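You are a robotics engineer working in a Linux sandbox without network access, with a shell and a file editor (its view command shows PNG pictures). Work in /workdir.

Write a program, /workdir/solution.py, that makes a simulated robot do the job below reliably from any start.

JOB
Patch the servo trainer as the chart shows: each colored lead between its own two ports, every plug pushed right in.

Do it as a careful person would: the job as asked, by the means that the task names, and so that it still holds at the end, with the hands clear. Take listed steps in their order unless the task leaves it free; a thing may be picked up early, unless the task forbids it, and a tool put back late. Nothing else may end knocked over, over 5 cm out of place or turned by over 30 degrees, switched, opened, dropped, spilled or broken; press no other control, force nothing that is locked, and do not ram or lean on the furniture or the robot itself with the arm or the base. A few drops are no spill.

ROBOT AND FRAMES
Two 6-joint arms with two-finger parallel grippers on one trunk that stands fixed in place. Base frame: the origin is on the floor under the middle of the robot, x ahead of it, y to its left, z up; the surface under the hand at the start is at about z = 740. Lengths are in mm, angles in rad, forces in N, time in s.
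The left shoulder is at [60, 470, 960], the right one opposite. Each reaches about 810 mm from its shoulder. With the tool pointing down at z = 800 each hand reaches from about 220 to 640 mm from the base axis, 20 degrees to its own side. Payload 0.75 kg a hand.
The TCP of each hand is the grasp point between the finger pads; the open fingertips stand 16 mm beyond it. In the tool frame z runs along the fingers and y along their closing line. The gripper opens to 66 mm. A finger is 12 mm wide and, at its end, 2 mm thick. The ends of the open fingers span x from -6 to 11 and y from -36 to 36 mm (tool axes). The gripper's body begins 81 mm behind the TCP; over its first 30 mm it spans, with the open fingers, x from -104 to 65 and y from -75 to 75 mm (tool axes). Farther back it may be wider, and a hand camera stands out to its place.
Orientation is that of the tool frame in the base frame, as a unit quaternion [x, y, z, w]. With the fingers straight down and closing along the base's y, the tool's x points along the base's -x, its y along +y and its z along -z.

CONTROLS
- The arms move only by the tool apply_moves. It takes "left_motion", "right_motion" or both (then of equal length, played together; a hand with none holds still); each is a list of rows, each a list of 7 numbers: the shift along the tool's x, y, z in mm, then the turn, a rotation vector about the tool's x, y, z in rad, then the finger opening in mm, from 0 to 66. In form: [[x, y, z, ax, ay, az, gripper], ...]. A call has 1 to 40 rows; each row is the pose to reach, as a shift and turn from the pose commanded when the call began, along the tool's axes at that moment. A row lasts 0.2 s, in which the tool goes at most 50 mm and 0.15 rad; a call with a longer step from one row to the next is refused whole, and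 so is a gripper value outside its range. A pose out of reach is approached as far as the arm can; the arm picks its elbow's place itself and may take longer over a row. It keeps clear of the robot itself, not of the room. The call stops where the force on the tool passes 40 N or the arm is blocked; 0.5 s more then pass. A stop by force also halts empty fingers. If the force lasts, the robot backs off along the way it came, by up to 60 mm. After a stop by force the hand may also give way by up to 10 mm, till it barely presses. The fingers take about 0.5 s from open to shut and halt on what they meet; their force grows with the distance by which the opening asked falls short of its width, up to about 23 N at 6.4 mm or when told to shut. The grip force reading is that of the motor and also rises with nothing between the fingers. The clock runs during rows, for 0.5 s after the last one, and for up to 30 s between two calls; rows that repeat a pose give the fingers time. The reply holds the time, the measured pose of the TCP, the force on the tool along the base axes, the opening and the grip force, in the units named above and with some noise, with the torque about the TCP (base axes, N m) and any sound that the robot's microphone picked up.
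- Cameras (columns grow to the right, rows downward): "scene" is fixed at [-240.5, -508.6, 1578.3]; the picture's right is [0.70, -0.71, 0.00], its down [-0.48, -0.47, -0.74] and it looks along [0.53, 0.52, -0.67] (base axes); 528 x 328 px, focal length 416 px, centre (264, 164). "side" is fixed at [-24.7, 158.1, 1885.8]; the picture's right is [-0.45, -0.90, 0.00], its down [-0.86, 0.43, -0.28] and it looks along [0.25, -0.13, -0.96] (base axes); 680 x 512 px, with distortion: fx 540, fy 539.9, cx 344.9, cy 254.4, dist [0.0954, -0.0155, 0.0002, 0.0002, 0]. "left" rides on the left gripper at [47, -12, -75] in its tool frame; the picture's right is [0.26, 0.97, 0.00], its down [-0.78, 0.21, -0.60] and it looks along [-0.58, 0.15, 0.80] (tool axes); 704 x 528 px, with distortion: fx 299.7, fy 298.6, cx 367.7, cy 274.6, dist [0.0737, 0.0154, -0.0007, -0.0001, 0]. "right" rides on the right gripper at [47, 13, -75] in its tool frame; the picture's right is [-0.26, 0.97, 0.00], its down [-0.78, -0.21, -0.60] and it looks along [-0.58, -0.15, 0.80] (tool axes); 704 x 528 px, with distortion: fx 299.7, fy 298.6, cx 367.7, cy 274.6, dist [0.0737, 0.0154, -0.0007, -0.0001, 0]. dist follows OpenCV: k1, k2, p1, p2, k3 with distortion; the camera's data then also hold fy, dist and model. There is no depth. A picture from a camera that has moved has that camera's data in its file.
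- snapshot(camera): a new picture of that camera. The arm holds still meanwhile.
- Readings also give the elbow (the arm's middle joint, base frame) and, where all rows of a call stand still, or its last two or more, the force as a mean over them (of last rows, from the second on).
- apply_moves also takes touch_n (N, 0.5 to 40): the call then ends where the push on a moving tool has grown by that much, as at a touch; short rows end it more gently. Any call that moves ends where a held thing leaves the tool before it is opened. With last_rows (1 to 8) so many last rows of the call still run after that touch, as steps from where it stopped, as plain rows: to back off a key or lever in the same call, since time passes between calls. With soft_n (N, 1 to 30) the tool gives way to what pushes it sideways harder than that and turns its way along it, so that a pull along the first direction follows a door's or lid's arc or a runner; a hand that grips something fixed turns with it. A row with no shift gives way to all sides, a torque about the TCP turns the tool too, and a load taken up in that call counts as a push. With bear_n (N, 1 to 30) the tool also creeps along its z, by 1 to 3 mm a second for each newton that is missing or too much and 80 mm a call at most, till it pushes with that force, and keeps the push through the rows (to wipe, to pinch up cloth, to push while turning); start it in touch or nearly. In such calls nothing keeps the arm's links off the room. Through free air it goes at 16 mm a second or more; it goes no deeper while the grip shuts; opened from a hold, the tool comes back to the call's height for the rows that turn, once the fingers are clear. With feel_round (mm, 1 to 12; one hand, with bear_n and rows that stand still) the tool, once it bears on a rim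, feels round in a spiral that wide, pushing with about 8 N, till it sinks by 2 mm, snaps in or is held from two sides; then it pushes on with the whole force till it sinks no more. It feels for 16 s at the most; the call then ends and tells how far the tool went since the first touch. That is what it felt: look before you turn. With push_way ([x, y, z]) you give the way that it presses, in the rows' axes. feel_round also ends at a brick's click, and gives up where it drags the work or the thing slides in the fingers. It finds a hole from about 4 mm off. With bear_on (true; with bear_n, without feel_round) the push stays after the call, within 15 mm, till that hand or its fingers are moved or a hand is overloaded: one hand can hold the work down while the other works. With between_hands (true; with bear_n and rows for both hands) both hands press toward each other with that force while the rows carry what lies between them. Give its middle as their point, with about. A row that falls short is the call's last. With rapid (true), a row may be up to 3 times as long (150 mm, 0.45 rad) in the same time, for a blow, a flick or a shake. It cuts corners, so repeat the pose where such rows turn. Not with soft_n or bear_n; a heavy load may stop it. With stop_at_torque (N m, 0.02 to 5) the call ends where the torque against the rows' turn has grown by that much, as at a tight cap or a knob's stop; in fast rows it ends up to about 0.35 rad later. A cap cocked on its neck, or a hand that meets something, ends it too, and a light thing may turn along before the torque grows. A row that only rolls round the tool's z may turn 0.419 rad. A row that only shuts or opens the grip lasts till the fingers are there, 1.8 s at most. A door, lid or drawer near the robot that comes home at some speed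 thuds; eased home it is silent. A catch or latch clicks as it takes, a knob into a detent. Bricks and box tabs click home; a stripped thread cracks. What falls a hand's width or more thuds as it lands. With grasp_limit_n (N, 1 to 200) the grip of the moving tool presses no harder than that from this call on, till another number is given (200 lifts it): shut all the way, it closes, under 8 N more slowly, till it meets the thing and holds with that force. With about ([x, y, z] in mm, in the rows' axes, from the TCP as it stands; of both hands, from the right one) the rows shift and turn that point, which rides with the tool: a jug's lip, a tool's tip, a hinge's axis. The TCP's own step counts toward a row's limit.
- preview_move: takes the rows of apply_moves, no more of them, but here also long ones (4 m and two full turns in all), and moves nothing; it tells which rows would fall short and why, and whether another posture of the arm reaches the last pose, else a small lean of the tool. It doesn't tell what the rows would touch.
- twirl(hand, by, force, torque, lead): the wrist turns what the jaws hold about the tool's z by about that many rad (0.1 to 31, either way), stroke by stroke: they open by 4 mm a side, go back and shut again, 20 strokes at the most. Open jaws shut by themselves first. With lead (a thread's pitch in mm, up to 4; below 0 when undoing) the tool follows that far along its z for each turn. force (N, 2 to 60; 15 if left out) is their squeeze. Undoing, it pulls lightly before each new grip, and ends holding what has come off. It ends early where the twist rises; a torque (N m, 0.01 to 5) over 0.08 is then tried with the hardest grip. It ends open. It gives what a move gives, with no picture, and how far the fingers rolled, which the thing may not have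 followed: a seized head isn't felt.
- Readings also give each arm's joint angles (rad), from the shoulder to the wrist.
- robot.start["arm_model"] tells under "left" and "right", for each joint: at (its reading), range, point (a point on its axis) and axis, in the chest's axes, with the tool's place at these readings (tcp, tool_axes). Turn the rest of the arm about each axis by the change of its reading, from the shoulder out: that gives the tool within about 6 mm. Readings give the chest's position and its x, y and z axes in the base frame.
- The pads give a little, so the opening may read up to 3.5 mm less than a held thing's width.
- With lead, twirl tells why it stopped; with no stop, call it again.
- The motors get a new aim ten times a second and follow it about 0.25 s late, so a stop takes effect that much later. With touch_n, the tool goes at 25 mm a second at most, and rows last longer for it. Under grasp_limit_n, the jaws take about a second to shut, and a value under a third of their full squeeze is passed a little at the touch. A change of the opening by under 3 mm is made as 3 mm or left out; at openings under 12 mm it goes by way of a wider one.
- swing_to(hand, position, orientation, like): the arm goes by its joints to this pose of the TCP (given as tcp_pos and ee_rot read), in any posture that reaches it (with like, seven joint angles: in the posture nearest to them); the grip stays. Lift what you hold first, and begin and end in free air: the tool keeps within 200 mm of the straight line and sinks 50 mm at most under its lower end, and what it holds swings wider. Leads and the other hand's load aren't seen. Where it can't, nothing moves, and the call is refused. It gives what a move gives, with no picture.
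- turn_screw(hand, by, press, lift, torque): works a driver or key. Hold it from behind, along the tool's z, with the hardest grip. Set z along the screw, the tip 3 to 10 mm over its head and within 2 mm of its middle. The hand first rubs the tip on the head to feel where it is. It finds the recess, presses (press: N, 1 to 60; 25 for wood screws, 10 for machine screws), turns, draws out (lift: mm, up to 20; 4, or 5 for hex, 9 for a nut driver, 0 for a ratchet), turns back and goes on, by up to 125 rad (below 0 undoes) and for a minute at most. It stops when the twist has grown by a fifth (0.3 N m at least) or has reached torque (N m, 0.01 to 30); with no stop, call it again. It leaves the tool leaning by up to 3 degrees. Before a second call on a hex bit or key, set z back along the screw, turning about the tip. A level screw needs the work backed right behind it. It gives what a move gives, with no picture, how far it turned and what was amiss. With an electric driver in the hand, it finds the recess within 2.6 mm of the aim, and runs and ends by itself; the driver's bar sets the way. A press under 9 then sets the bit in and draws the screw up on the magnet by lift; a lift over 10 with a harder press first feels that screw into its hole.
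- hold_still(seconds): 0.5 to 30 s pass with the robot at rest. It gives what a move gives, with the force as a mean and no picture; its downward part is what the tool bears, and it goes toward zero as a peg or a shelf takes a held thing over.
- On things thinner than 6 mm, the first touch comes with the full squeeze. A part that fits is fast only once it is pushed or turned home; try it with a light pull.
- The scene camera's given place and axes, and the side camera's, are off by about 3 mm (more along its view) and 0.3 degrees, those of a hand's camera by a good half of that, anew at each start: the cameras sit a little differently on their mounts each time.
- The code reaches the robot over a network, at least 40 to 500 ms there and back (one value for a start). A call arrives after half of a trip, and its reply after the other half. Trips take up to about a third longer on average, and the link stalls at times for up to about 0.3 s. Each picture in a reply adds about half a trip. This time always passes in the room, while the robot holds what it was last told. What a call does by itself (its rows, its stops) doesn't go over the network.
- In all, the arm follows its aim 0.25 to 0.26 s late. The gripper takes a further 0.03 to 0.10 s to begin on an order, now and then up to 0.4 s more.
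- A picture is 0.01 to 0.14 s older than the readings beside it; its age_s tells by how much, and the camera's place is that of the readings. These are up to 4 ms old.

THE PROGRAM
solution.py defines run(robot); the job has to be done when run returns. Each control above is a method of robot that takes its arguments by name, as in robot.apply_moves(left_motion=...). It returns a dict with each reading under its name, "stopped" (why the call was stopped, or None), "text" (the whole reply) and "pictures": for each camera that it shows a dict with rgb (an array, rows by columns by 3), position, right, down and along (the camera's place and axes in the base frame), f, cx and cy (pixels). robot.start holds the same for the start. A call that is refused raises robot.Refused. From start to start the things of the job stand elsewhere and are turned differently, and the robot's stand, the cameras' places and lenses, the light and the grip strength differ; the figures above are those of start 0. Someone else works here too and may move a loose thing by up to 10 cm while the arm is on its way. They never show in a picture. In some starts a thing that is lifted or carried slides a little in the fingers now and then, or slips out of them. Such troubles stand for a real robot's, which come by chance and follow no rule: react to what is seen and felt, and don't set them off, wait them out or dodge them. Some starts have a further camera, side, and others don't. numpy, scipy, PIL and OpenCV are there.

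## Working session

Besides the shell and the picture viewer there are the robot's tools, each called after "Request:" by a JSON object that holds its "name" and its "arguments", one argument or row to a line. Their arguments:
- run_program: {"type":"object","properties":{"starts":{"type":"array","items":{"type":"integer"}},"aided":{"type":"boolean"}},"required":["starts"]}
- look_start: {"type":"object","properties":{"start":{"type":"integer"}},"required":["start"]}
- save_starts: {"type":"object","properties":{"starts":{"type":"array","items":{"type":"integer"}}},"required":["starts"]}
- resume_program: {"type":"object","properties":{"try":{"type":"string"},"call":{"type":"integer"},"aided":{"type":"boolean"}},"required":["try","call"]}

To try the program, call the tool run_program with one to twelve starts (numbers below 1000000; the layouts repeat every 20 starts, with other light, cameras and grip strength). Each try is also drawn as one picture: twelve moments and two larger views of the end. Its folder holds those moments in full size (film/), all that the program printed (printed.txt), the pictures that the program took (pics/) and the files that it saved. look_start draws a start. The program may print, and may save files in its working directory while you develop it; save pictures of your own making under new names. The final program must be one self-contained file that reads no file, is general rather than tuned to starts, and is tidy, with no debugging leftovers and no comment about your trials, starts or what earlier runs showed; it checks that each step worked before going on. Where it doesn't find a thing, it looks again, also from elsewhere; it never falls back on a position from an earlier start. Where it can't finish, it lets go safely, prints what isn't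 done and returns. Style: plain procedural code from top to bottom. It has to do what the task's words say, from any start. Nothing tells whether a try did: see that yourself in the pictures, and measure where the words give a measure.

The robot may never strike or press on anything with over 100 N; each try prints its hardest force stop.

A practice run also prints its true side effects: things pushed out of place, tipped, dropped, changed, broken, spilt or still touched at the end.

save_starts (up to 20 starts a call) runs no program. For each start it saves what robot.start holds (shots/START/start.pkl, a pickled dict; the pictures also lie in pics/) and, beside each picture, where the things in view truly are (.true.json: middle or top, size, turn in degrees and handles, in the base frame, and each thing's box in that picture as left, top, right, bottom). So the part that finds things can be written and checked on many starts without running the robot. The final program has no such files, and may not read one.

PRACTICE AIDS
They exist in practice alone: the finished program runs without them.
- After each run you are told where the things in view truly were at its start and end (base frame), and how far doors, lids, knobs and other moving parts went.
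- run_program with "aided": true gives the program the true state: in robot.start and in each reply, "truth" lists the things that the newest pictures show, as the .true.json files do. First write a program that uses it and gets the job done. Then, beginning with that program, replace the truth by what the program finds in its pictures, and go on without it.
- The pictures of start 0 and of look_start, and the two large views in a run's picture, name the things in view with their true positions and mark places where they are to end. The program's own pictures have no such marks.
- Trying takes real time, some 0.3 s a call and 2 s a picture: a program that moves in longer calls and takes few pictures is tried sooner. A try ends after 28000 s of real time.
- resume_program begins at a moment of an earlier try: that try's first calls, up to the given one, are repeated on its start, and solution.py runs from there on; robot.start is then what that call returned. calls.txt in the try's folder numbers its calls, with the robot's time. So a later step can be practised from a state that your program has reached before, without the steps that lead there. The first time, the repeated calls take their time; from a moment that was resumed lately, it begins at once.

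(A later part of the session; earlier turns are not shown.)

Request:
{"name": "run_program", "arguments": {
  "starts": [23,24,32,21]
}}

```text
start 23: the program ran to its end; ended at 1944 s after 1306 calls; force stops 0; side effects: none; picture: runs/014_start23/film.png
truly, at the start (base frame, mm): red lead middle [257.0, 199.0, 743.0]; red plug middle [262.0, 352.0, 747.0], turned 169.0 degrees; red plug middle [251.0, 46.0, 747.0], turned 7.0 degrees; yellow lead middle [311.0, -271.0, 743.0]; yellow plug middle [314.0, -118.0, 747.0], turned 169.0 degrees; yellow plug middle [309.0, -424.0, 747.0], turned 169.0 degrees; blue lead middle [249.0, -258.0, 743.0]; blue plug middle [256.0, -105.0, 747.0], turned 170.0 degrees; blue plug middle [249.0, -411.0, 747.0], turned 7.0 degrees; black lead middle [340.0, 252.0, 743.0]; black plug middle [343.0, 404.0, 747.0], turned 5.0 degrees; black plug middle [327.0, 99.0, 747.0], turned 169.0 degrees; green lead middle [477.0, 15.0, 743.0]; green plug middle [492.0, 278.0, 747.0], turned 167.0 degrees; green plug middle [465.0, -247.0, 747.0], turned 168.0 degrees; orange lead middle [413.0, -38.0, 743.0]
truly, at the end (base frame, mm): red lead middle [423.0, 229.0, 779.0]; red plug middle [513.0, 258.0, 787.0], turned -100.0 degrees; red plug middle [513.0, 188.0, 787.0], turned -90.0 degrees; yellow lead middle [423.0, 56.0, 788.0]; yellow plug middle [513.0, 28.0, 787.0], turned 91.0 degrees; yellow plug middle [513.0, 98.0, 787.0], turned 89.0 degrees; blue lead middle [425.0, -94.0, 775.0]; blue plug middle [513.0, -62.0, 787.0], turned -67.0 degrees; blue plug middle [513.0, -133.0, 787.0], turned -89.0 degrees; black lead middle [423.0, -208.0, 785.0]; black plug middle [513.0, -177.0, 787.0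], turned -90.0 degrees; black plug middle [513.0, -248.0, 787.0], turned 101.0 degrees; green lead middle [445.0, -142.0, 777.0]; green plug middle [513.0, -17.0, 787.0], turned 89.0 degrees; green plug middle [513.0, -293.0, 787.0], turned -137.0 degrees; orange lead middle [388.0, -85.0, 761.0]
All twelve plugs are right in.

start 24: the program ran to its end; ended at 1930 s after 1373 calls; force stops 2, the hardest at 40 N; side effects: none; picture: runs/014_start24/film.png
truly, at the start (base frame, mm): red lead middle [263.0, 266.0, 743.0]; red plug middle [253.0, 419.0, 747.0], turned 175.0 degrees; red plug middle [271.0, 113.0, 747.0], turned 13.0 degrees; yellow lead middle [355.0, -158.0, 743.0]; yellow plug middle [389.0, -9.0, 747.0], turned 158.0 degrees; yellow plug middle [323.0, -307.0, 747.0], turned 157.0 degrees; blue lead middle [292.0, -105.0, 743.0]; blue plug middle [315.0, 47.0, 747.0], turned 164.0 degrees; blue plug middle [277.0, -257.0, 747.0], turned 1.0 degrees; black lead middle [379.0, 296.0, 743.0]; black plug middle [369.0, 448.0, 747.0], turned 10.0 degrees; black plug middle [380.0, 143.0, 747.0], turned 174.0 degrees; green lead middle [459.0, -82.0, 743.0]; green plug middle [473.0, 180.0, 747.0], turned 167.0 degrees; green plug middle [446.0, -345.0, 747.0], turned 168.0 degrees; orange lead middle [490.0, 68.0, 743.0]
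truly, at the end (base frame, mm): red lead middle [423.0, 323.0, 779.0]; red plug middle [512.0, 358.0, 787.0], turned -91.0 degrees; red plug middle [513.0, 288.0, 787.0], turned 45.0 degrees; yellow lead middle [423.0, 165.0, 778.0]; yellow plug middle [513.0, 198.0, 787.0], turned 91.0 degrees; yellow plug middle [513.0, 127.0, 787.0], turned -91.0 degrees; blue lead middle [443.0, -31.0, 764.0]; blue plug middle [513.0, 37.0, 787.0], turned 89.0 degrees; blue plug middle [464.0, -54.0, 756.0], turned 27.0 degrees; black lead middle [431.0, -97.0, 774.0]; black plug middle [513.0, -147.0, 787.0], turned 90.0 degrees; black plug middle [513.0, -77.0, 787.0], turned -24.0 degrees; green lead middle [432.0, -35.0, 782.0]; green plug middle [513.0, 82.0, 787.0], turned -50.0 degrees; green plug middle [513.0, -192.0, 787.0], turned -98.0 degrees; orange lead middle [445.0, -16.0, 774.0]
Not done: red in port 1, red in port 2, orange in port 3, orange in port 12, yellow in port 4, yellow in port 5, green in port 6, green in port 11, blue in port 7, blue in port 8, black in port 9, black in port 10.

start 32: the program ran to its end; ended at 2089 s after 1444 calls; force stops 8, the hardest at 46 N; side effects: none; picture: runs/014_start32/film.png
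truly, at the start (base frame, mm): red lead middle [326.0, 348.0, 743.0]; red plug middle [365.0, 496.0, 747.0], turned 156.0 degrees; red plug middle [286.0, 201.0, 747.0], turned -5.0 degrees; yellow lead middle [350.0, -252.0, 743.0]; yellow plug middle [332.0, -100.0, 747.0], turned 178.0 degrees; yellow plug middle [371.0, -404.0, 747.0], turned 177.0 degrees; blue lead middle [267.0, -201.0, 743.0]; blue plug middle [253.0, -49.0, 747.0], turned 178.0 degrees; blue plug middle [288.0, -353.0, 747.0], turned 15.0 degrees; black lead middle [412.0, 355.0, 743.0]; black plug middle [406.0, 506.0, 747.0], turned 14.0 degrees; black plug middle [390.0, 204.0, 747.0], turned 161.0 degrees; green lead middle [427.0, 93.0, 743.0]; green plug middle [471.0, 353.0, 747.0], turned 167.0 degrees; green plug middle [382.0, -166.0, 747.0], turned 162.0 degrees; orange lead middle [476.0, 56.0, 743.0]
truly, at the end (base frame, mm): red lead middle [424.0, 273.0, 779.0]; red plug middle [513.0, 308.0, 787.0], turned 91.0 degrees; red plug middle [513.0, 238.0, 787.0], turned -77.0 degrees; yellow lead middle [427.0, 99.0, 769.0]; yellow plug middle [513.0, 147.0, 787.0], turned 12.0 degrees; yellow plug middle [512.0, 77.0, 787.0], turned 95.0 degrees; blue lead middle [424.0, -50.0, 780.0]; blue plug middle [513.0, -12.0, 787.0], turned 89.0 degrees; blue plug middle [513.0, -83.0, 787.0], turned -90.0 degrees; black lead middle [424.0, -149.0, 779.0]; black plug middle [513.0, -127.0, 787.0], turned -90.0 degrees; black plug middle [512.0, -198.0, 787.0], turned -90.0 degrees; green lead middle [477.0, -81.0, 785.0]; green plug middle [513.0, 33.0, 787.0], turned -91.0 degrees; green plug middle [513.0, -242.0, 787.0], turned -91.0 degrees; orange lead middle [433.0, -25.0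, 763.0]
All twelve plugs are right in.

start 21: the program ran to its end; ended at 1403 s after 969 calls; force stops 0; side effects: none; picture: runs/014_start21/film.png
truly, at the start (base frame, mm): red lead middle [250.0, 327.0, 743.0]; red plug middle [252.0, 480.0, 747.0], turned 170.0 degrees; red plug middle [247.0, 174.0, 747.0], turned 9.0 degrees; yellow lead middle [336.0, -216.0, 743.0]; yellow plug middle [313.0, -65.0, 747.0], turned 180.0 degrees; yellow plug middle [362.0, -367.0, 747.0], turned 179.0 degrees; blue lead middle [271.0, -220.0, 743.0]; blue plug middle [254.0, -68.0, 747.0], turned 179.0 degrees; blue plug middle [296.0, -371.0, 747.0], turned 16.0 degrees; black lead middle [402.0, 388.0, 743.0]; black plug middle [344.0, 529.0, 747.0], turned 29.0 degrees; black plug middle [453.0, 243.0, 747.0], turned -167.0 degrees; green lead middle [415.0, 0.0, 743.0]; green plug middle [378.0, 260.0, 747.0], turned -180.0 degrees; green plug middle [450.0, -257.0, 747.0], turned 169.0 degrees; orange lead middle [466.0, 74.0, 743.0]
truly, at the end (base frame, mm): red lead middle [423.0, 328.0, 779.0]; red plug middle [512.0, 358.0, 787.0], turned 117.0 degrees; red plug middle [513.0, 288.0, 787.0], turned 92.0 degrees; yellow lead middle [423.0, 166.0, 777.0]; yellow plug middle [513.0, 198.0, 787.0], turned -72.0 degrees; yellow plug middle [513.0, 128.0, 787.0], turned 90.0 degrees; blue lead middle [362.0, -35.0, 766.0]; blue plug middle [210.0, -32.0, 746.0], turned 4.0 degrees; blue plug middle [513.0, -33.0, 787.0], turned -94.0 degrees; black lead middle [423.0, -109.0, 778.0]; black plug middle [513.0, -78.0, 787.0], turned -97.0 degrees; black plug middle [513.0, -148.0, 787.0], turned -89.0 degrees; green lead middle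 [381.0, -44.0, 756.0]; green plug middle [490.0, 82.0, 783.0], turned 57.0 degrees; green plug middle [513.0, -192.0, 787.0], turned -122.0 degrees; orange lead middle [379.0, 31.0, 756.0]
Not done: red in port 1, red in port 2, orange in port 3, orange in port 12, yellow in port 4, yellow in port 5, green in port 6, green in port 11, blue in port 7, blue in port 8, black in port 9, black in port 10.
```

```bash
cd /workdir; ls; ls src; wc -l src/*.py; ls runs | tail -20
```

```text
__pycache__
c0.txt
c4.pkl
c7.txt
cal0.pkl
cal1.py
cal12.pkl
cal2.py
cal7.pkl
ed.py
fit0.py
fit1.pkl
fit1.py
kin.py
layouts.pkl
lib0.py
mk.sh
off.py
old
pics
runs
sh.py
shots
solution.py
src
start0
t1.py
t10.py
t11.py
t12.py
t13.py
t14.py
t15.py
t16.py
t17.py
t18.py
t19.py
t2.py
t20.py
t21.py
t22.py
t23.py
t24.py
t25.py
t26.py
t27.py
t3.py
t30.py
t31.py
t32.py
t33.py
t34.py
t35.py
t36.py
t37.py
t4.py
t5.py
t6.py
t7.py
t8.py
t9.py
trainers.pkl
v
x.py
zs.py
a_base.py
b_arm.py
c_trainer.py
d_hand.py
dev.py
e_plug.py
f_route.py
g_start.py
h_chart.py
i_plan.py
j_act.py
k_main.py
  147 src/a_base.py
  222 src/b_arm.py
  159 src/c_trainer.py
   59 src/d_hand.py
   45 src/dev.py
  235 src/e_plug.py
  138 src/f_route.py
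   61 src/g_start.py
   56 src/h_chart.py
  236 src/i_plan.py
  255 src/j_act.py
   80 src/k_main.py
 1693 total
003_start7
004_start3
005_start3
006_start3
007_start3
008_start3
009_start3
010_start3
011_start5
012_start20
012_start24
012_start27
012_start29
012_start32
012_start36
013_start23
014_start21
014_start23
014_start24
014_start32
```

```bash
cd /workdir; cat src/a_base.py src/b_arm.py src/c_trainer.py src/d_hand.py
```

```text
"""Patch the servo trainer as its chart shows.

Lengths are in mm, angles in rad unless a name says degrees. A pose is a 4 x 4 matrix.
The trainer's frame has its origin on the table under the middle of the row of ports,
x into the ports and z up. A plug's frame has its origin in the middle of its body and
x along its pin.
"""
import itertools

import cv2
import numpy as np
from scipy import ndimage
from scipy.optimize import least_squares
from scipy.spatial.transform import Rotation

HANDS = ("left", "right")
OTHER = {"left": "right", "right": "left"}
SIDE = {"left": 1.0, "right": -1.0}
JOINTS = [0, 1, 3, 4, 5, 6]
TABLE_Z = 740.0

PORT_Y = 297.5 - np.cumsum([0, 70, 45, 45, 70, 45, 45, 70, 45, 70, 45, 45])
MODULES = ((0, 0), (1, 3), (4, 6), (7, 8), (9, 11))
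PORT_Z = 47.0
RING_R = 8.6
PANEL_HALF = 31.05
PANEL_Z = (4.2, 80.7)
LABEL_X = (4.95, 54.5)
BOX_SIZE = (100.0, 331.0, 85.2)

S = {}


# ---------------------------------------------------------------- geometry

def pose(rot=None, pos=None):
    out = np.eye(4)
    if rot is not None:
        out[:3, :3] = rot
    if pos is not None:
        out[:3, 3] = pos
    return out


def shift(x=0.0, y=0.0, z=0.0):
    return pose(pos=[x, y, z])


def turn(axis, degrees):
    return pose(Rotation.from_euler(axis, degrees, degrees=True).as_matrix())


def twist(v):
    return pose(Rotation.from_rotvec(v[3:6]).as_matrix(), v[:3])


def untwist(t):
    return np.r_[t[:3, 3], Rotation.from_matrix(t[:3, :3]).as_rotvec()]


def inv(t):
    return pose(t[:3, :3].T, -t[:3, :3].T @ t[:3, 3])


def carry(t, points):
    return np.asarray(points, float) @ t[:3, :3].T + t[:3, 3]


def blend(a, b, u):
    rot = Rotation.from_matrix(a[:3, :3].T @ b[:3, :3]).as_rotvec()
    return pose(a[:3, :3] @ Rotation.from_rotvec(u * rot).as_matrix(), a[:3, 3] + u * (b[:3, 3] - a[:3, 3]))


def apart(a, b):
    return np.linalg.norm(a[:3, 3] - b[:3, 3])


def heading(t):
    return np.degrees(np.arctan2(t[1, 0], t[0, 0]))


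def wrap(degrees):
    return (degrees + 180.0) % 360.0 - 180.0


def tool_at(pos, yaw=0.0, tilt=0.0, roll=0.0):
    """The tool over pos, facing yaw, its fingers tilted forward from straight down."""
    return pose(pos=pos) @ turn("z", yaw) @ turn("x", roll) @ turn("y", 180.0 - tilt)


# ---------------------------------------------------------------- cameras

def make_view(picture):
    axes = np.array([picture["right"], picture["down"], picture["along"]], float).T
    rgb = np.asarray(picture["rgb"]).astype(np.float32)
    return {"rgb": rgb, "gray": cv2.GaussianBlur(rgb.mean(2), (0, 0), 0.7),
            "pose": pose(Rotation.from_matrix(axes).as_matrix(), picture["position"]),
            "f": np.array([picture["f"], picture.get("fy", picture["f"])], float),
            "c": np.array([picture["cx"], picture["cy"]], float),
            "dist": np.array(picture.get("dist", np.zeros(5)), float)}


def pixels(view, cam_points):
    """Pixels of points given in the camera's frame; far outside for those not in front."""
    depth = np.maximum(cam_points[..., 2], 1e-3)
    x = np.clip(cam_points[..., 0] / depth, -2.0, 2.0)
    y = np.clip(cam_points[..., 1] / depth, -2.0, 2.0)
    k1, k2, p1, p2, k3 = view["dist"]
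    r = x * x + y * y
    gain = np.maximum(1 + r * (k1 + r * (k2 + r * k3)), 0.7)
    u = x * gain + 2 * p1 * x * y + p2 * (r + 2 * x * x)
    v = y * gain + 2 * p2 * x * y + p1 * (r + 2 * y * y)
    return np.stack([u, v], -1) * view["f"] + view["c"]


def project(view, points):
    return pixels(view, carry(inv(view["pose"]), points))


def cam_rays(view, uv):
    matrix = np.array([[view["f"][0], 0, view["c"][0]], [0, view["f"][1], view["c"][1]], [0, 0, 1]])
    flat = cv2.undistortPoints(np.asarray(uv, float).reshape(-1, 1, 2), matrix, view["dist"]).reshape(-1, 2)
    return np.c_[flat, np.ones(len(flat))]


def sample(image, uv, outside=np.nan):
    uv = np.asarray(uv, np.float32)
    flat = uv.reshape(-1, 2)
    count = len(flat)
    flat = np.pad(flat, ((0, 1024 - count % 1024), (0, 0))).reshape(-1, 1024, 2)
    got = cv2.remap(image, flat, None, cv2.INTER_LINEAR, borderValue=(outside,) * 4)
    return got.reshape((-1,) + image.shape[2:])[:count].reshape(uv.shape[:-1] + image.shape[2:])


def edge_search(image, uv, normals, span):
    """The steepest rise of image along each normal: offset, steepness, level and validity."""
    steps = np.arange(-span - 0.5, span + 0.6, 0.5)
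    profile = sample(image, uv[:, None] + steps[None, :, None] * normals[:, None])
    ok = np.isfinite(profile).all(1)
    profile = np.nan_to_num(profile)
    slope = profile[:, 2:] - profile[:, :-2]
    rows = np.arange(len(uv))
    best = np.clip(slope.argmax(1), 1, slope.shape[1] - 2)
    before, peak, after = slope[rows, best - 1], slope[rows, best], slope[rows, best + 1]
    offset = steps[1:-1][best] + 0.25 * (before - after) / np.minimum(before - 2 * peak + after, -1e-6)
    return offset, peak, profile[rows, best + 1], ok & (peak >= before) & (peak >= after)


# ---------------------------------------------------------------- the arms

STIFFNESS = np.array([150e3, 200e3, 260e3, 65e3, 190e3, 30e3])


def about_z(angle):
    c, s = np.cos(angle), np.sin(angle)
    return np.array([[c, -s, 0], [s, c, 0], [0, 0, 1]])


def about_y(angle):
    c, s = np.cos(angle), np.sin(angle)
    return np.array([[c, 0, s], [0, 1, 0], [-s, 0, c]])


def set_up_arm(hand, start):
    model = start["arm_model"][hand]
    points = np.array(model["point"], float)[JOINTS]
    at = np.array(model["at"], float)[JOINTS]
    way = np.sign(model["axis"][0][2])
    read = read_pose(hand, start)
    S[hand] = {"shoulder": points[1] + start["chest position"],
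               "signs": np.array([way, 1, 1, way, 1, way]),
               "upper": (about_z(way * at[0]) @ about_y(at[1])).T @ (points[2] - points[1]) * [1, 0, 1],
               "fore": np.linalg.norm(points[4] - points[2]),
               "hand": np.linalg.norm(model["tcp"] - points[4]),
               "range": np.array(model["range"], float)[JOINTS],
               "mount": inv(read) @ make_view(start["pictures"][hand])["pose"],
               "errors": np.zeros(12), "aim": read, "way": np.zeros(6), "grip": 66.0}
    S[hand]["nominal mount"] = S[hand]["mount"]


def read_pose(hand, reply):
    return pose(Rotation.from_quat(reply[hand + "_ee_rot"]).as_matrix(), reply[hand + "_tcp_pos"])


def arm_chain(hand, q):
    """The tool's pose by the motors' readings q, with each joint's axis and a point on it."""
    arm = S[hand]
    a = q * arm["signs"]
    upper = about_z(a[0]) @ about_y(a[1])
    fore = upper @ about_y(a[2]) @ about_z(a[3])
    rot = fore @ about_y(a[4]) @ about_z(a[5])
    elbow = arm["shoulder"] + upper @ arm["upper"]
    wrist = elbow + fore[:, 2] * arm["fore"]
    axes = np.array([[0, 0, 1], upper[:, 1], upper[:, 1], fore[:, 2], fore[:, 1], rot[:, 2]]) * arm["signs"][:, None]
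    points = np.array([arm["shoulder"], arm["shoulder"], elbow, wrist, wrist, wrist])
    return pose(rot, wrist + rot[:, 2] * arm["hand"]), axes, points


def motor_pose(hand, q):
    return arm_chain(hand, q)[0]


def motor_joints(hand, tool):
    """The elbow-up posture that gives this pose by the motors' readings, or None."""
    arm = S[hand]
    reach = tool[:3, 3] - tool[:3, 2] * arm["hand"] - arm["shoulder"]
    upper, span = np.linalg.norm(arm["upper"]), np.linalg.norm(reach)
    bend = (span ** 2 - upper ** 2 - arm["fore"] ** 2) / (2 * upper * arm["fore"])
    if abs(bend) > 1:
        return None
    bend, kink = np.arccos(bend), np.arctan2(arm["upper"][0], arm["upper"][2])
    base = np.arctan2(reach[1], reach[0])
    lean = np.arccos(reach[2] / span) - np.arctan2(arm["fore"] * np.sin(bend), upper + arm["fore"] * np.cos(bend))
    rest = (about_z(base) @ about_y(lean + bend)).T @ tool[:3, :3]
    return arm["signs"] * [base, lean - kink, bend + kink, np.arctan2(rest[1, 2], rest[0, 2]),
                           np.arccos(np.clip(rest[2, 2], -1, 1)), np.arctan2(rest[2, 1], -rest[2, 0])]


def true_pose(hand, q, errors=None):
    errors = S[hand]["errors"] if errors is None else errors
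    return motor_pose(hand, q + errors[:6]) @ twist(errors[6:])


def joints_for(hand, tool):
    errors = S[hand]["errors"]
    q = motor_joints(hand, tool @ inv(twist(errors[6:])))
    return None if q is None else q - errors[:6]


def hand_pose(hand):
    return true_pose(hand, S[hand]["q"])


def posture(hand, tool):
    """The joints for this true pose if they keep off their limits and singular postures, else None."""
    q = joints_for(hand, tool)
    low, high = S[hand]["range"].T
    if q is None or (q < low + 0.08).any() or (q > high - 0.08).any() or q[2] < 0.75 or abs(q[3]) > 2.0 or q[4] < 0.3:
        return None
    return q


def strain(q):
    """How awkward a posture is: stretched, with a straight wrist, or rolled to the limit."""
    return 6 * max(1.25 - q[2], 0) + 8 * max(0.55 - q[4], 0) + 4 * max(abs(q[5]) - 2.7, 0)


def jacobian(hand, q):
    tool, axes, points = arm_chain(hand, q)
    return np.cross(axes, tool[:3, 3] - points).T


def take_readings(reply):
    for hand in HANDS:
        arm = S[hand]
        coarse = np.array(reply[hand + "_joint angles"], float)[JOINTS]
        fine = motor_joints(hand, read_pose(hand, reply))
        arm["q"] = fine if fine is not None and np.abs(fine - coarse).max() < 0.01 else coarse
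        arm["force"] = np.array(reply[hand + "_ft_force"], float)
        arm["opening"] = reply[hand + "_opening"]
    S["heard"] = str(reply.get("heard", ""))
    return reply


def drag(hand, q, way):
    """How far each motor's aim has to lead its joint to move it this way against friction and weight."""
    tool, _, points = arm_chain(hand, q)
    shoulder_arm, elbow_arm = np.linalg.norm((0.7 * points[3] + 0.3 * tool[:3, 3] - points[1:3])[:, :2], axis=1)
    low = -np.array([0.001, 0.018 + 5.4e-5 * shoulder_arm, 0.002 + 4e-5 * elbow_arm, 0.004, 0.004, 0.003])
    high = np.array([0.001, -0.003, 0.003, 0.004, 0.004, 0.003])
    return (high + low) / 2 + way * (high - low) / 2


def swing(hand, q):
    """Go by the joints; this also makes the motors' aim known."""
    arm = S[hand]
    aim = motor_pose(hand, q + drag(hand, q, 0))
    like = np.zeros(7)
    like[JOINTS] = q
    try:
        reply = S["robot"].swing_to(hand=hand, position=aim[:3, 3].tolist(), like=like.tolist(),
                                    orientation=Rotation.from_matrix(aim[:3, :3]).as_quat().tolist())
    except S["robot"].Refused as refusal:
        say("swing refused", refusal)  #D
        return False
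    take_readings(reply)
    arm["way"], arm["aim"] = np.zeros(6), motor_pose(hand, arm["q"]) if reply["stopped"] else aim
    S["aim known"] = None if reply["stopped"] else hand
    return not reply["stopped"]


def play(hand, aims, grip):
    """Send the motors' aims, a pose for each row; False if the arm was stopped or fell short."""
    arm = S[hand]
    for first in range(0, len(aims), 40):
        back, part = inv(arm["aim"]), aims[first:first + 40]
        rows = [untwist(back @ aim).tolist() + [float(grip)] for aim in part]
        try:
            reply = take_readings(S["robot"].apply_moves(**{hand + "_motion": rows}))
        except S["robot"].Refused as refusal:
            say("rows refused", refusal)  #D
            return False
        arm["aim"], arm["grip"] = part[-1], grip
        if reply["stopped"] or "short" in reply["text"]:
            arm["aim"], S["aim known"] = motor_pose(hand, arm["q"]), None
            return False
    return True


def follow(hand, postures, grip=None, rest=1, push=(0, 0, 0)):
    """Lead the joints through these postures, each motor's aim ahead by its drag and by the push wanted."""
    arm = S[hand]
    if any(q is None for q in postures):
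        say("follow: out of reach")  #D
        return False
    if S["aim known"] != hand:
        swing(hand, arm["q"])
    aims, before = [], arm["q"]
    for q in postures:
        moving = np.abs(q - before) > 7e-4
        arm["way"], before = np.where(moving, np.sign(q - before), arm["way"]), np.where(moving, q, before)
        aim = motor_pose(hand, q + drag(hand, q, arm["way"]) + jacobian(hand, q).T @ push / STIFFNESS)
        aims += line(aims[-1] if aims else arm["aim"], aim, 48, 0.14)
    return play(hand, aims + aims[-1:] * rest, arm["grip"] if grip is None else grip)


def line(start, goal, step, angle=0.1):
    change = untwist(inv(start) @ goal)
    count = int(max(np.linalg.norm(change[:3]) / step, np.linalg.norm(change[3:]) / angle)) + 1
    return [blend(start, goal, (k + 1) / count) for k in range(count)]


def go(hand, goal, step=10, **options):
    """Move the tool straight to a true pose nearby."""
    return follow(hand, [joints_for(hand, tool) for tool in line(hand_pose(hand), goal, step)], **options)


def steer(hand, goals, step=8):
    """Move through true poses, each time making up for the miss at the one before; the lead it took, or None."""
    lead = np.zeros(3)
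    for goal in goals:
        if not go(hand, pose(pos=lead) @ goal, step):
            return None
        lead = np.clip(lead + 0.7 * (goal[:3, 3] - hand_pose(hand)[:3, 3]), -2.5, 2.5)
    return lead


def set_grip(hand, opening):
    if S["aim known"] != hand:
        swing(hand, S[hand]["q"])
    play(hand, [S[hand]["aim"]] * 4, opening)
    return S[hand]["opening"]


def look(hand):
    """A picture of the hand's camera, placed where that camera truly is."""
    arm = S[hand]
    view = make_view(S["robot"].snapshot(camera=hand)["pictures"][hand])
    q = motor_joints(hand, view["pose"] @ inv(arm["nominal mount"]))
    if q is not None and np.abs(q - arm["q"]).max() < 0.1:
        arm["q"] = q
    view.update(hand=hand, q=arm["q"], opening=arm["opening"])
    return place_view(view)


def place_view(view):
    view["pose"] = true_pose(view["hand"], view["q"]) @ S[view["hand"]]["mount"]
    view["clear"] = clear_of_fingers(view)
    return view

# ---------------------------------------------------------------- the trainer

def local(t):
    return inv(S["trainer"]) @ t


def trainer_edges():
    """Points on the printed edges, with the way from dark to light and the face's normal."""
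    front, top = [-1, 0, 0], [0, 0, 1]
    rows = []
    for y in PORT_Y:
        for angle in np.arange(16) * np.pi / 8:
            out = np.array([0, np.cos(angle), np.sin(angle)])
            rows.append([np.array([0, y, PORT_Z]) + RING_R * out, -out, front])
    for first, last in MODULES:
        high, low = PORT_Y[first] + PANEL_HALF, PORT_Y[last] - PANEL_HALF
        for y in np.linspace(low + 6, high - 6, int((high - low) / 8)):
            rows.append([[0, y, PANEL_Z[1]], [0, 0, 1], front])
            rows.append([[0, y, PANEL_Z[0]], [0, 0, -1], front])
            rows.append([[LABEL_X[0], y, BOX_SIZE[2]], [-1, 0, 0], top])
            rows.append([[LABEL_X[1], y, BOX_SIZE[2]], [1, 0, 0], top])
        for y, way in ((high, 1), (low, -1)):
            if abs(y) < PORT_Y[0]:
                for u in np.linspace(0.1, 0.9, 14):
                    rows.append([[0, y, PANEL_Z[0] + u * np.ptp(PANEL_Z)], [0, way, 0], front])
                    rows.append([[LABEL_X[0] + u * np.ptp(LABEL_X), y, BOX_SIZE[2]], [0, way, 0], top])
    return np.array(rows, float).transpose(1, 0, 2)


EDGES, EDGE_WAYS, EDGE_FACES = trainer_edges()


def edges_in_view(view, seen):
    """Pixels, normals and visibility of the edges, for the trainer's pose in the camera's frame."""
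    points = carry(seen, EDGES)
    rot = seen[:3, :3].T
    uv = pixels(view, points)
    along = pixels(view, points + 0.1 * np.cross(EDGE_FACES, EDGE_WAYS) @ rot) - uv
    across = pixels(view, points + 0.1 * EDGE_WAYS @ rot) - uv
    normals = np.c_[-along[:, 1], along[:, 0]]
    normals *= (np.sign((normals * across).sum(1)) / (np.linalg.norm(normals, axis=1) + 1e-9))[:, None]
    facing = ((EDGE_FACES @ rot) * points).sum(1) < -0.3 * np.linalg.norm(points, axis=1)
    clear = sample(view["clear"], uv, 0.0) > 0.99 if "clear" in view else np.isfinite(sample(view["gray"], uv))
    return uv, normals, facing & clear & (points[:, 2] > 20)


def track_trainer(view, seen, spans, prior=(30.0, 0.2)):
    """Fit the trainer's pose in the camera's frame to the picture's edges."""
    weights = 1.0 / np.repeat(prior, 3)
    first = seen
    for span in spans:
        uv, normals, visible = edges_in_view(view, seen)
        offset, peak, level, ok = edge_search(view["gray"], uv, normals, span)
        ok &= visible & (peak > 0.08 * level) & (peak > 2.5)
        if ok.sum() < 12:
            return {"seen": seen, "hits": 0, "share": 0.0}
        target, normals, points = (uv + offset[:, None] * normals)[ok], normals[ok], EDGES[ok]
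        for _ in range(4):
            at = carry(seen, points)
            here = pixels(view, at)
            miss = ((here - target) * normals).sum(1)
            slope = np.stack([((pixels(view, at + 0.01 * e) - here) * normals).sum(1) * 100 for e in np.eye(3)], 1)
            jac = np.c_[slope, np.cross(at, slope)]
            trust = 1 / (1 + (miss * 6 / span) ** 2) / 0.3
            info = jac.T @ (jac * trust[:, None])
            step = np.linalg.solve(info + np.diag(weights ** 2),
                                   -jac.T @ (miss * trust) - weights ** 2 * untwist(seen @ inv(first)))
            seen = twist(step) @ seen
    hits = int((np.abs(miss) < 0.7).sum())
    return {"seen": seen, "hits": hits, "share": hits / visible.sum(), "info": info}


def trainer_guesses(view, count=4):
    """Likely trainer poses: its dark labels on the white top, matched in a view from above."""
    scale = 3.0
    xs, ys = np.meshgrid(np.arange(-21, 87, scale), np.arange(-348, 349, scale), indexing="ij")
    template = ((xs > 0) & (np.abs(ys) < BOX_SIZE[1])).astype(np.float32)
    template[(xs <= 0) | (np.abs(ys) >= BOX_SIZE[1])] = 0.5
    for first, last in MODULES:
        template[(xs > LABEL_X[0]) & (xs < LABEL_X[1]) & (ys < PORT_Y[first] + PANEL_HALF)
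                 & (ys > PORT_Y[last] - PANEL_HALF)] = 0.0
    template = cv2.GaussianBlur(template, (0, 0), 0.8)
    template -= cv2.GaussianBlur(template, (0, 0), 3.0)
    gx, gy = np.meshgrid(np.arange(300, 850, scale), np.arange(-650, 750, scale), indexing="ij")
    grid = np.stack([gx, gy, np.full_like(gx, TABLE_Z + BOX_SIZE[2])], -1)
    found = []
    for yaw in np.arange(-20, 20.1, 1.0):
        frame = shift(550, 0, 0) @ turn("z", yaw) @ shift(-550, 0, 0)
        flat = np.log(sample(view["gray"], project(view, carry(frame, grid)), 60.0) + 20)
        flat = np.clip(flat - cv2.GaussianBlur(flat, (0, 0), 3.0), -0.3, 0.3)
        match = cv2.matchTemplate(flat, template, cv2.TM_CCORR)
        for _ in range(2):
            i, j = np.unravel_index(match.argmax(), match.shape)
            found.append((match[i, j], frame @ shift(gx[i, j] - xs[0, 0], gy[i, j] - ys[0, 0], TABLE_Z)))
            match[max(i - 5, 0):i + 6, max(j - 10, 0):j + 11] = -np.inf
    guesses = []
    for _, guess in sorted(found, key=lambda item: -item[0]):
        if all(np.linalg.norm(guess[:3, 3] - known[:3, 3]) > 25 for known in guesses):
            guesses.append(guess)
    return guesses[:count]


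def sight_trainer(view, trainer, doubt):
    """Fit the trainer in a hand's picture; the hand may be turned by up to doubt from where it seems."""
    expected = inv(view["pose"]) @ trainer
    if doubt < 0.02:
        return track_trainer(view, expected, (4, 3, 2, 2), (3.0, 0.02))
    _, normals, visible = edges_in_view(view, expected)
    soft = np.log(cv2.GaussianBlur(view["gray"], (0, 0), 2.5) + 15)
    slopes = np.dstack(np.gradient(soft)[::-1])
    steps = np.arange(-doubt, doubt + 1e-6, 0.016)
    turns = np.stack(np.meshgrid(steps, steps, steps[::2]), -1).reshape(-1, 3)
    pivot = inv(S[view["hand"]]["mount"])[:3, 3]
    points = carry(expected, EDGES[visible][::2]) - pivot
    moved = points @ Rotation.from_rotvec(turns).as_matrix().transpose(0, 2, 1) + pivot
    rise = (sample(slopes, pixels(view, moved), 0.0) * normals[visible][::2]).sum(-1)
    score = np.clip(rise, -0.04, 0.04).sum(1)
    fits = []
    for _ in range(10):
        best = turns[score.argmax()]
        score[np.abs(turns - best).max(1) < 0.02] = -np.inf
        seen = pose(pos=pivot) @ twist(np.r_[0, 0, 0, best]) @ pose(pos=-pivot) @ expected
        fits.append(track_trainer(view, seen, (8, 6, 6, 4, 3, 2, 2), (12.0, 0.05)))
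    return max(fits, key=lambda fit: fit["hits"])


def add_sight(view, fit):
    if fit["hits"] < 60 or fit["share"] < 0.55:
        return False
    spread = 3 * np.linalg.inv(fit["info"] + np.eye(6) * 1e-4) + np.diag(np.repeat([0.25, 0.001], 3) ** 2)
    S["sights"].append({"hand": view["hand"], "q": view["q"], "seen": fit["seen"],
                        "weight": np.linalg.cholesky(np.linalg.inv(spread)).T})
    return True


def calibrate():
    """Fit the trainer's place and each arm's joint and tool errors to all sights of the trainer."""
    arm_spread = [0.012, 0.008, 0.008, 0.04, 0.04, 0.04, 3, 3, 3, 0.01, 0.01, 0.04]
    spread = np.r_[1e3, 1e3, 1.0, 1.0, arm_spread, arm_spread]

    def placed(x):
        return pose(about_z(x[3]), [x[0], x[1], TABLE_Z + x[2]])

    def misses(x):
        out = []
        for sight in S["sights"]:
            hand = sight["hand"]
            camera = true_pose(hand, sight["q"], x[4:16] if hand == "left" else x[16:]) @ S[hand]["mount"]
            miss = sight["weight"] @ untwist(inv(camera) @ placed(x) @ inv(sight["seen"]))
            out.append(miss / (1 + miss @ miss / 40) ** 0.35)
        return np.r_[np.ravel(out), x / spread]

    trainer = S["trainer"]
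    x = np.r_[trainer[:3, 3] - [0, 0, TABLE_Z], np.radians(heading(trainer)), S["left"]["errors"], S["right"]["errors"]]
    x = least_squares(misses, x, x_scale=np.minimum(spread, 5), max_nfev=12).x
    S["trainer"], S["left"]["errors"], S["right"]["errors"] = placed(x), x[4:16], x[16:]
    return np.linalg.norm(misses(x)[:-len(x)].reshape(-1, 6), axis=1)


# ---------------------------------------------------------------- the fingers

FINGER_BLADE = [(7, 0, 16), (7, 2, 16), (-3, 0, 16), (-3, 2, 16), (12.7, 14, -12), (12, 2.7, -12), (16, 26, -35),
                (16, 5, -35), (-22, 26, -35), (-21.5, 5, -35), (-31, 7, -58), (-31, 30, -58), (16, 30, -58)]
FINGER_ROOT = [(16, 5, -35), (16, 26, -35), (24, 6, -44), (24, 29, -44), (28, 7, -54), (28, 30, -54), (27, 7, -63),
               (27, 30, -63), (18, 7, -80), (18, 30, -80), (-26, 7, -80), (-26, 30, -80), (-31, 7, -58), (-31, 30, -58)]
FINGER_EDGES = (((-2.7, -0.15, 16), (-21.3, 5.1, -35), (-1, -1, 0)), ((6.9, 1.95, 16), (12.75, 13.75, -12), (1, 1, 0)))


def on_finger(points, side, opening):
    return (np.array(points, float) + [0, opening / 2, 0]) * [1, side, 1]


def find_fingers(views):
    """Correct the camera's place on the hand by the outline of the fingers in its pictures."""
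    arm, view = S[views[0]["hand"]], views[0]
    brightest = np.max([each["gray"] for each in views], axis=0)
    opening = np.mean([each["opening"] for each in views])
    points, ways, outs = [], [], []
    for side in (-1, 1):
        for tip, root, out in FINGER_EDGES:
            tip, root = on_finger([tip, root], side, opening)
            for u in np.linspace(0.1, 0.95, 14):
                points.append(tip + u * (root - tip))
                ways.append(0.01 * (root - tip))
                outs.append(np.array(out) * [0.1, 0.1 * side, 0])
    points = np.array(points)

    def seen(at):
        return pixels(view, carry(inv(arm["nominal mount"]), at))

    along = seen(points + ways) - seen(points)
    normals = np.c_[-along[:, 1], along[:, 0]] / np.linalg.norm(along, axis=1)[:, None]
    normals *= np.sign(((seen(points + outs) - seen(points)) * normals).sum(1))[:, None]
    off = np.zeros(3)
    for span in (22, 12, 6, 3, 2):
        offset, peak, _, ok = edge_search(brightest, seen(points + off), normals, span)
        ok &= peak > 5
        target = seen(points + off) + offset[:, None] * normals
        off = least_squares(lambda x: np.r_[((seen(points + x) - target) * normals).sum(1)[ok], x * 0.05],
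                            off, loss="cauchy", f_scale=span / 5).x
    if ok.sum() >= 30:
        arm["mount"] = pose(pos=-off) @ arm["nominal mount"]
    return off, ok.sum()


def clear_of_fingers(view):
    """1 where the picture is not hidden by the hand's own fingers."""
    clear = np.ones(view["gray"].shape, np.float32)
    steps = np.linspace(0, 1, 8)[:, None]
    for side in (-1, 1):
        for part in (FINGER_BLADE, FINGER_ROOT):
            corners = carry(inv(S[view["hand"]]["mount"]), on_finger(part, side, view["opening"]))
            points = (corners[:, None, None] * steps + corners[None, :, None] * (1 - steps)).reshape(-1, 3)
            outline = cv2.convexHull(pixels(view, points[points[:, 2] > 3]).round().astype(np.int32))
            cv2.fillConvexPoly(clear, outline, 0.0)
    return cv2.erode(clear, np.ones((3, 3), np.uint8))
```

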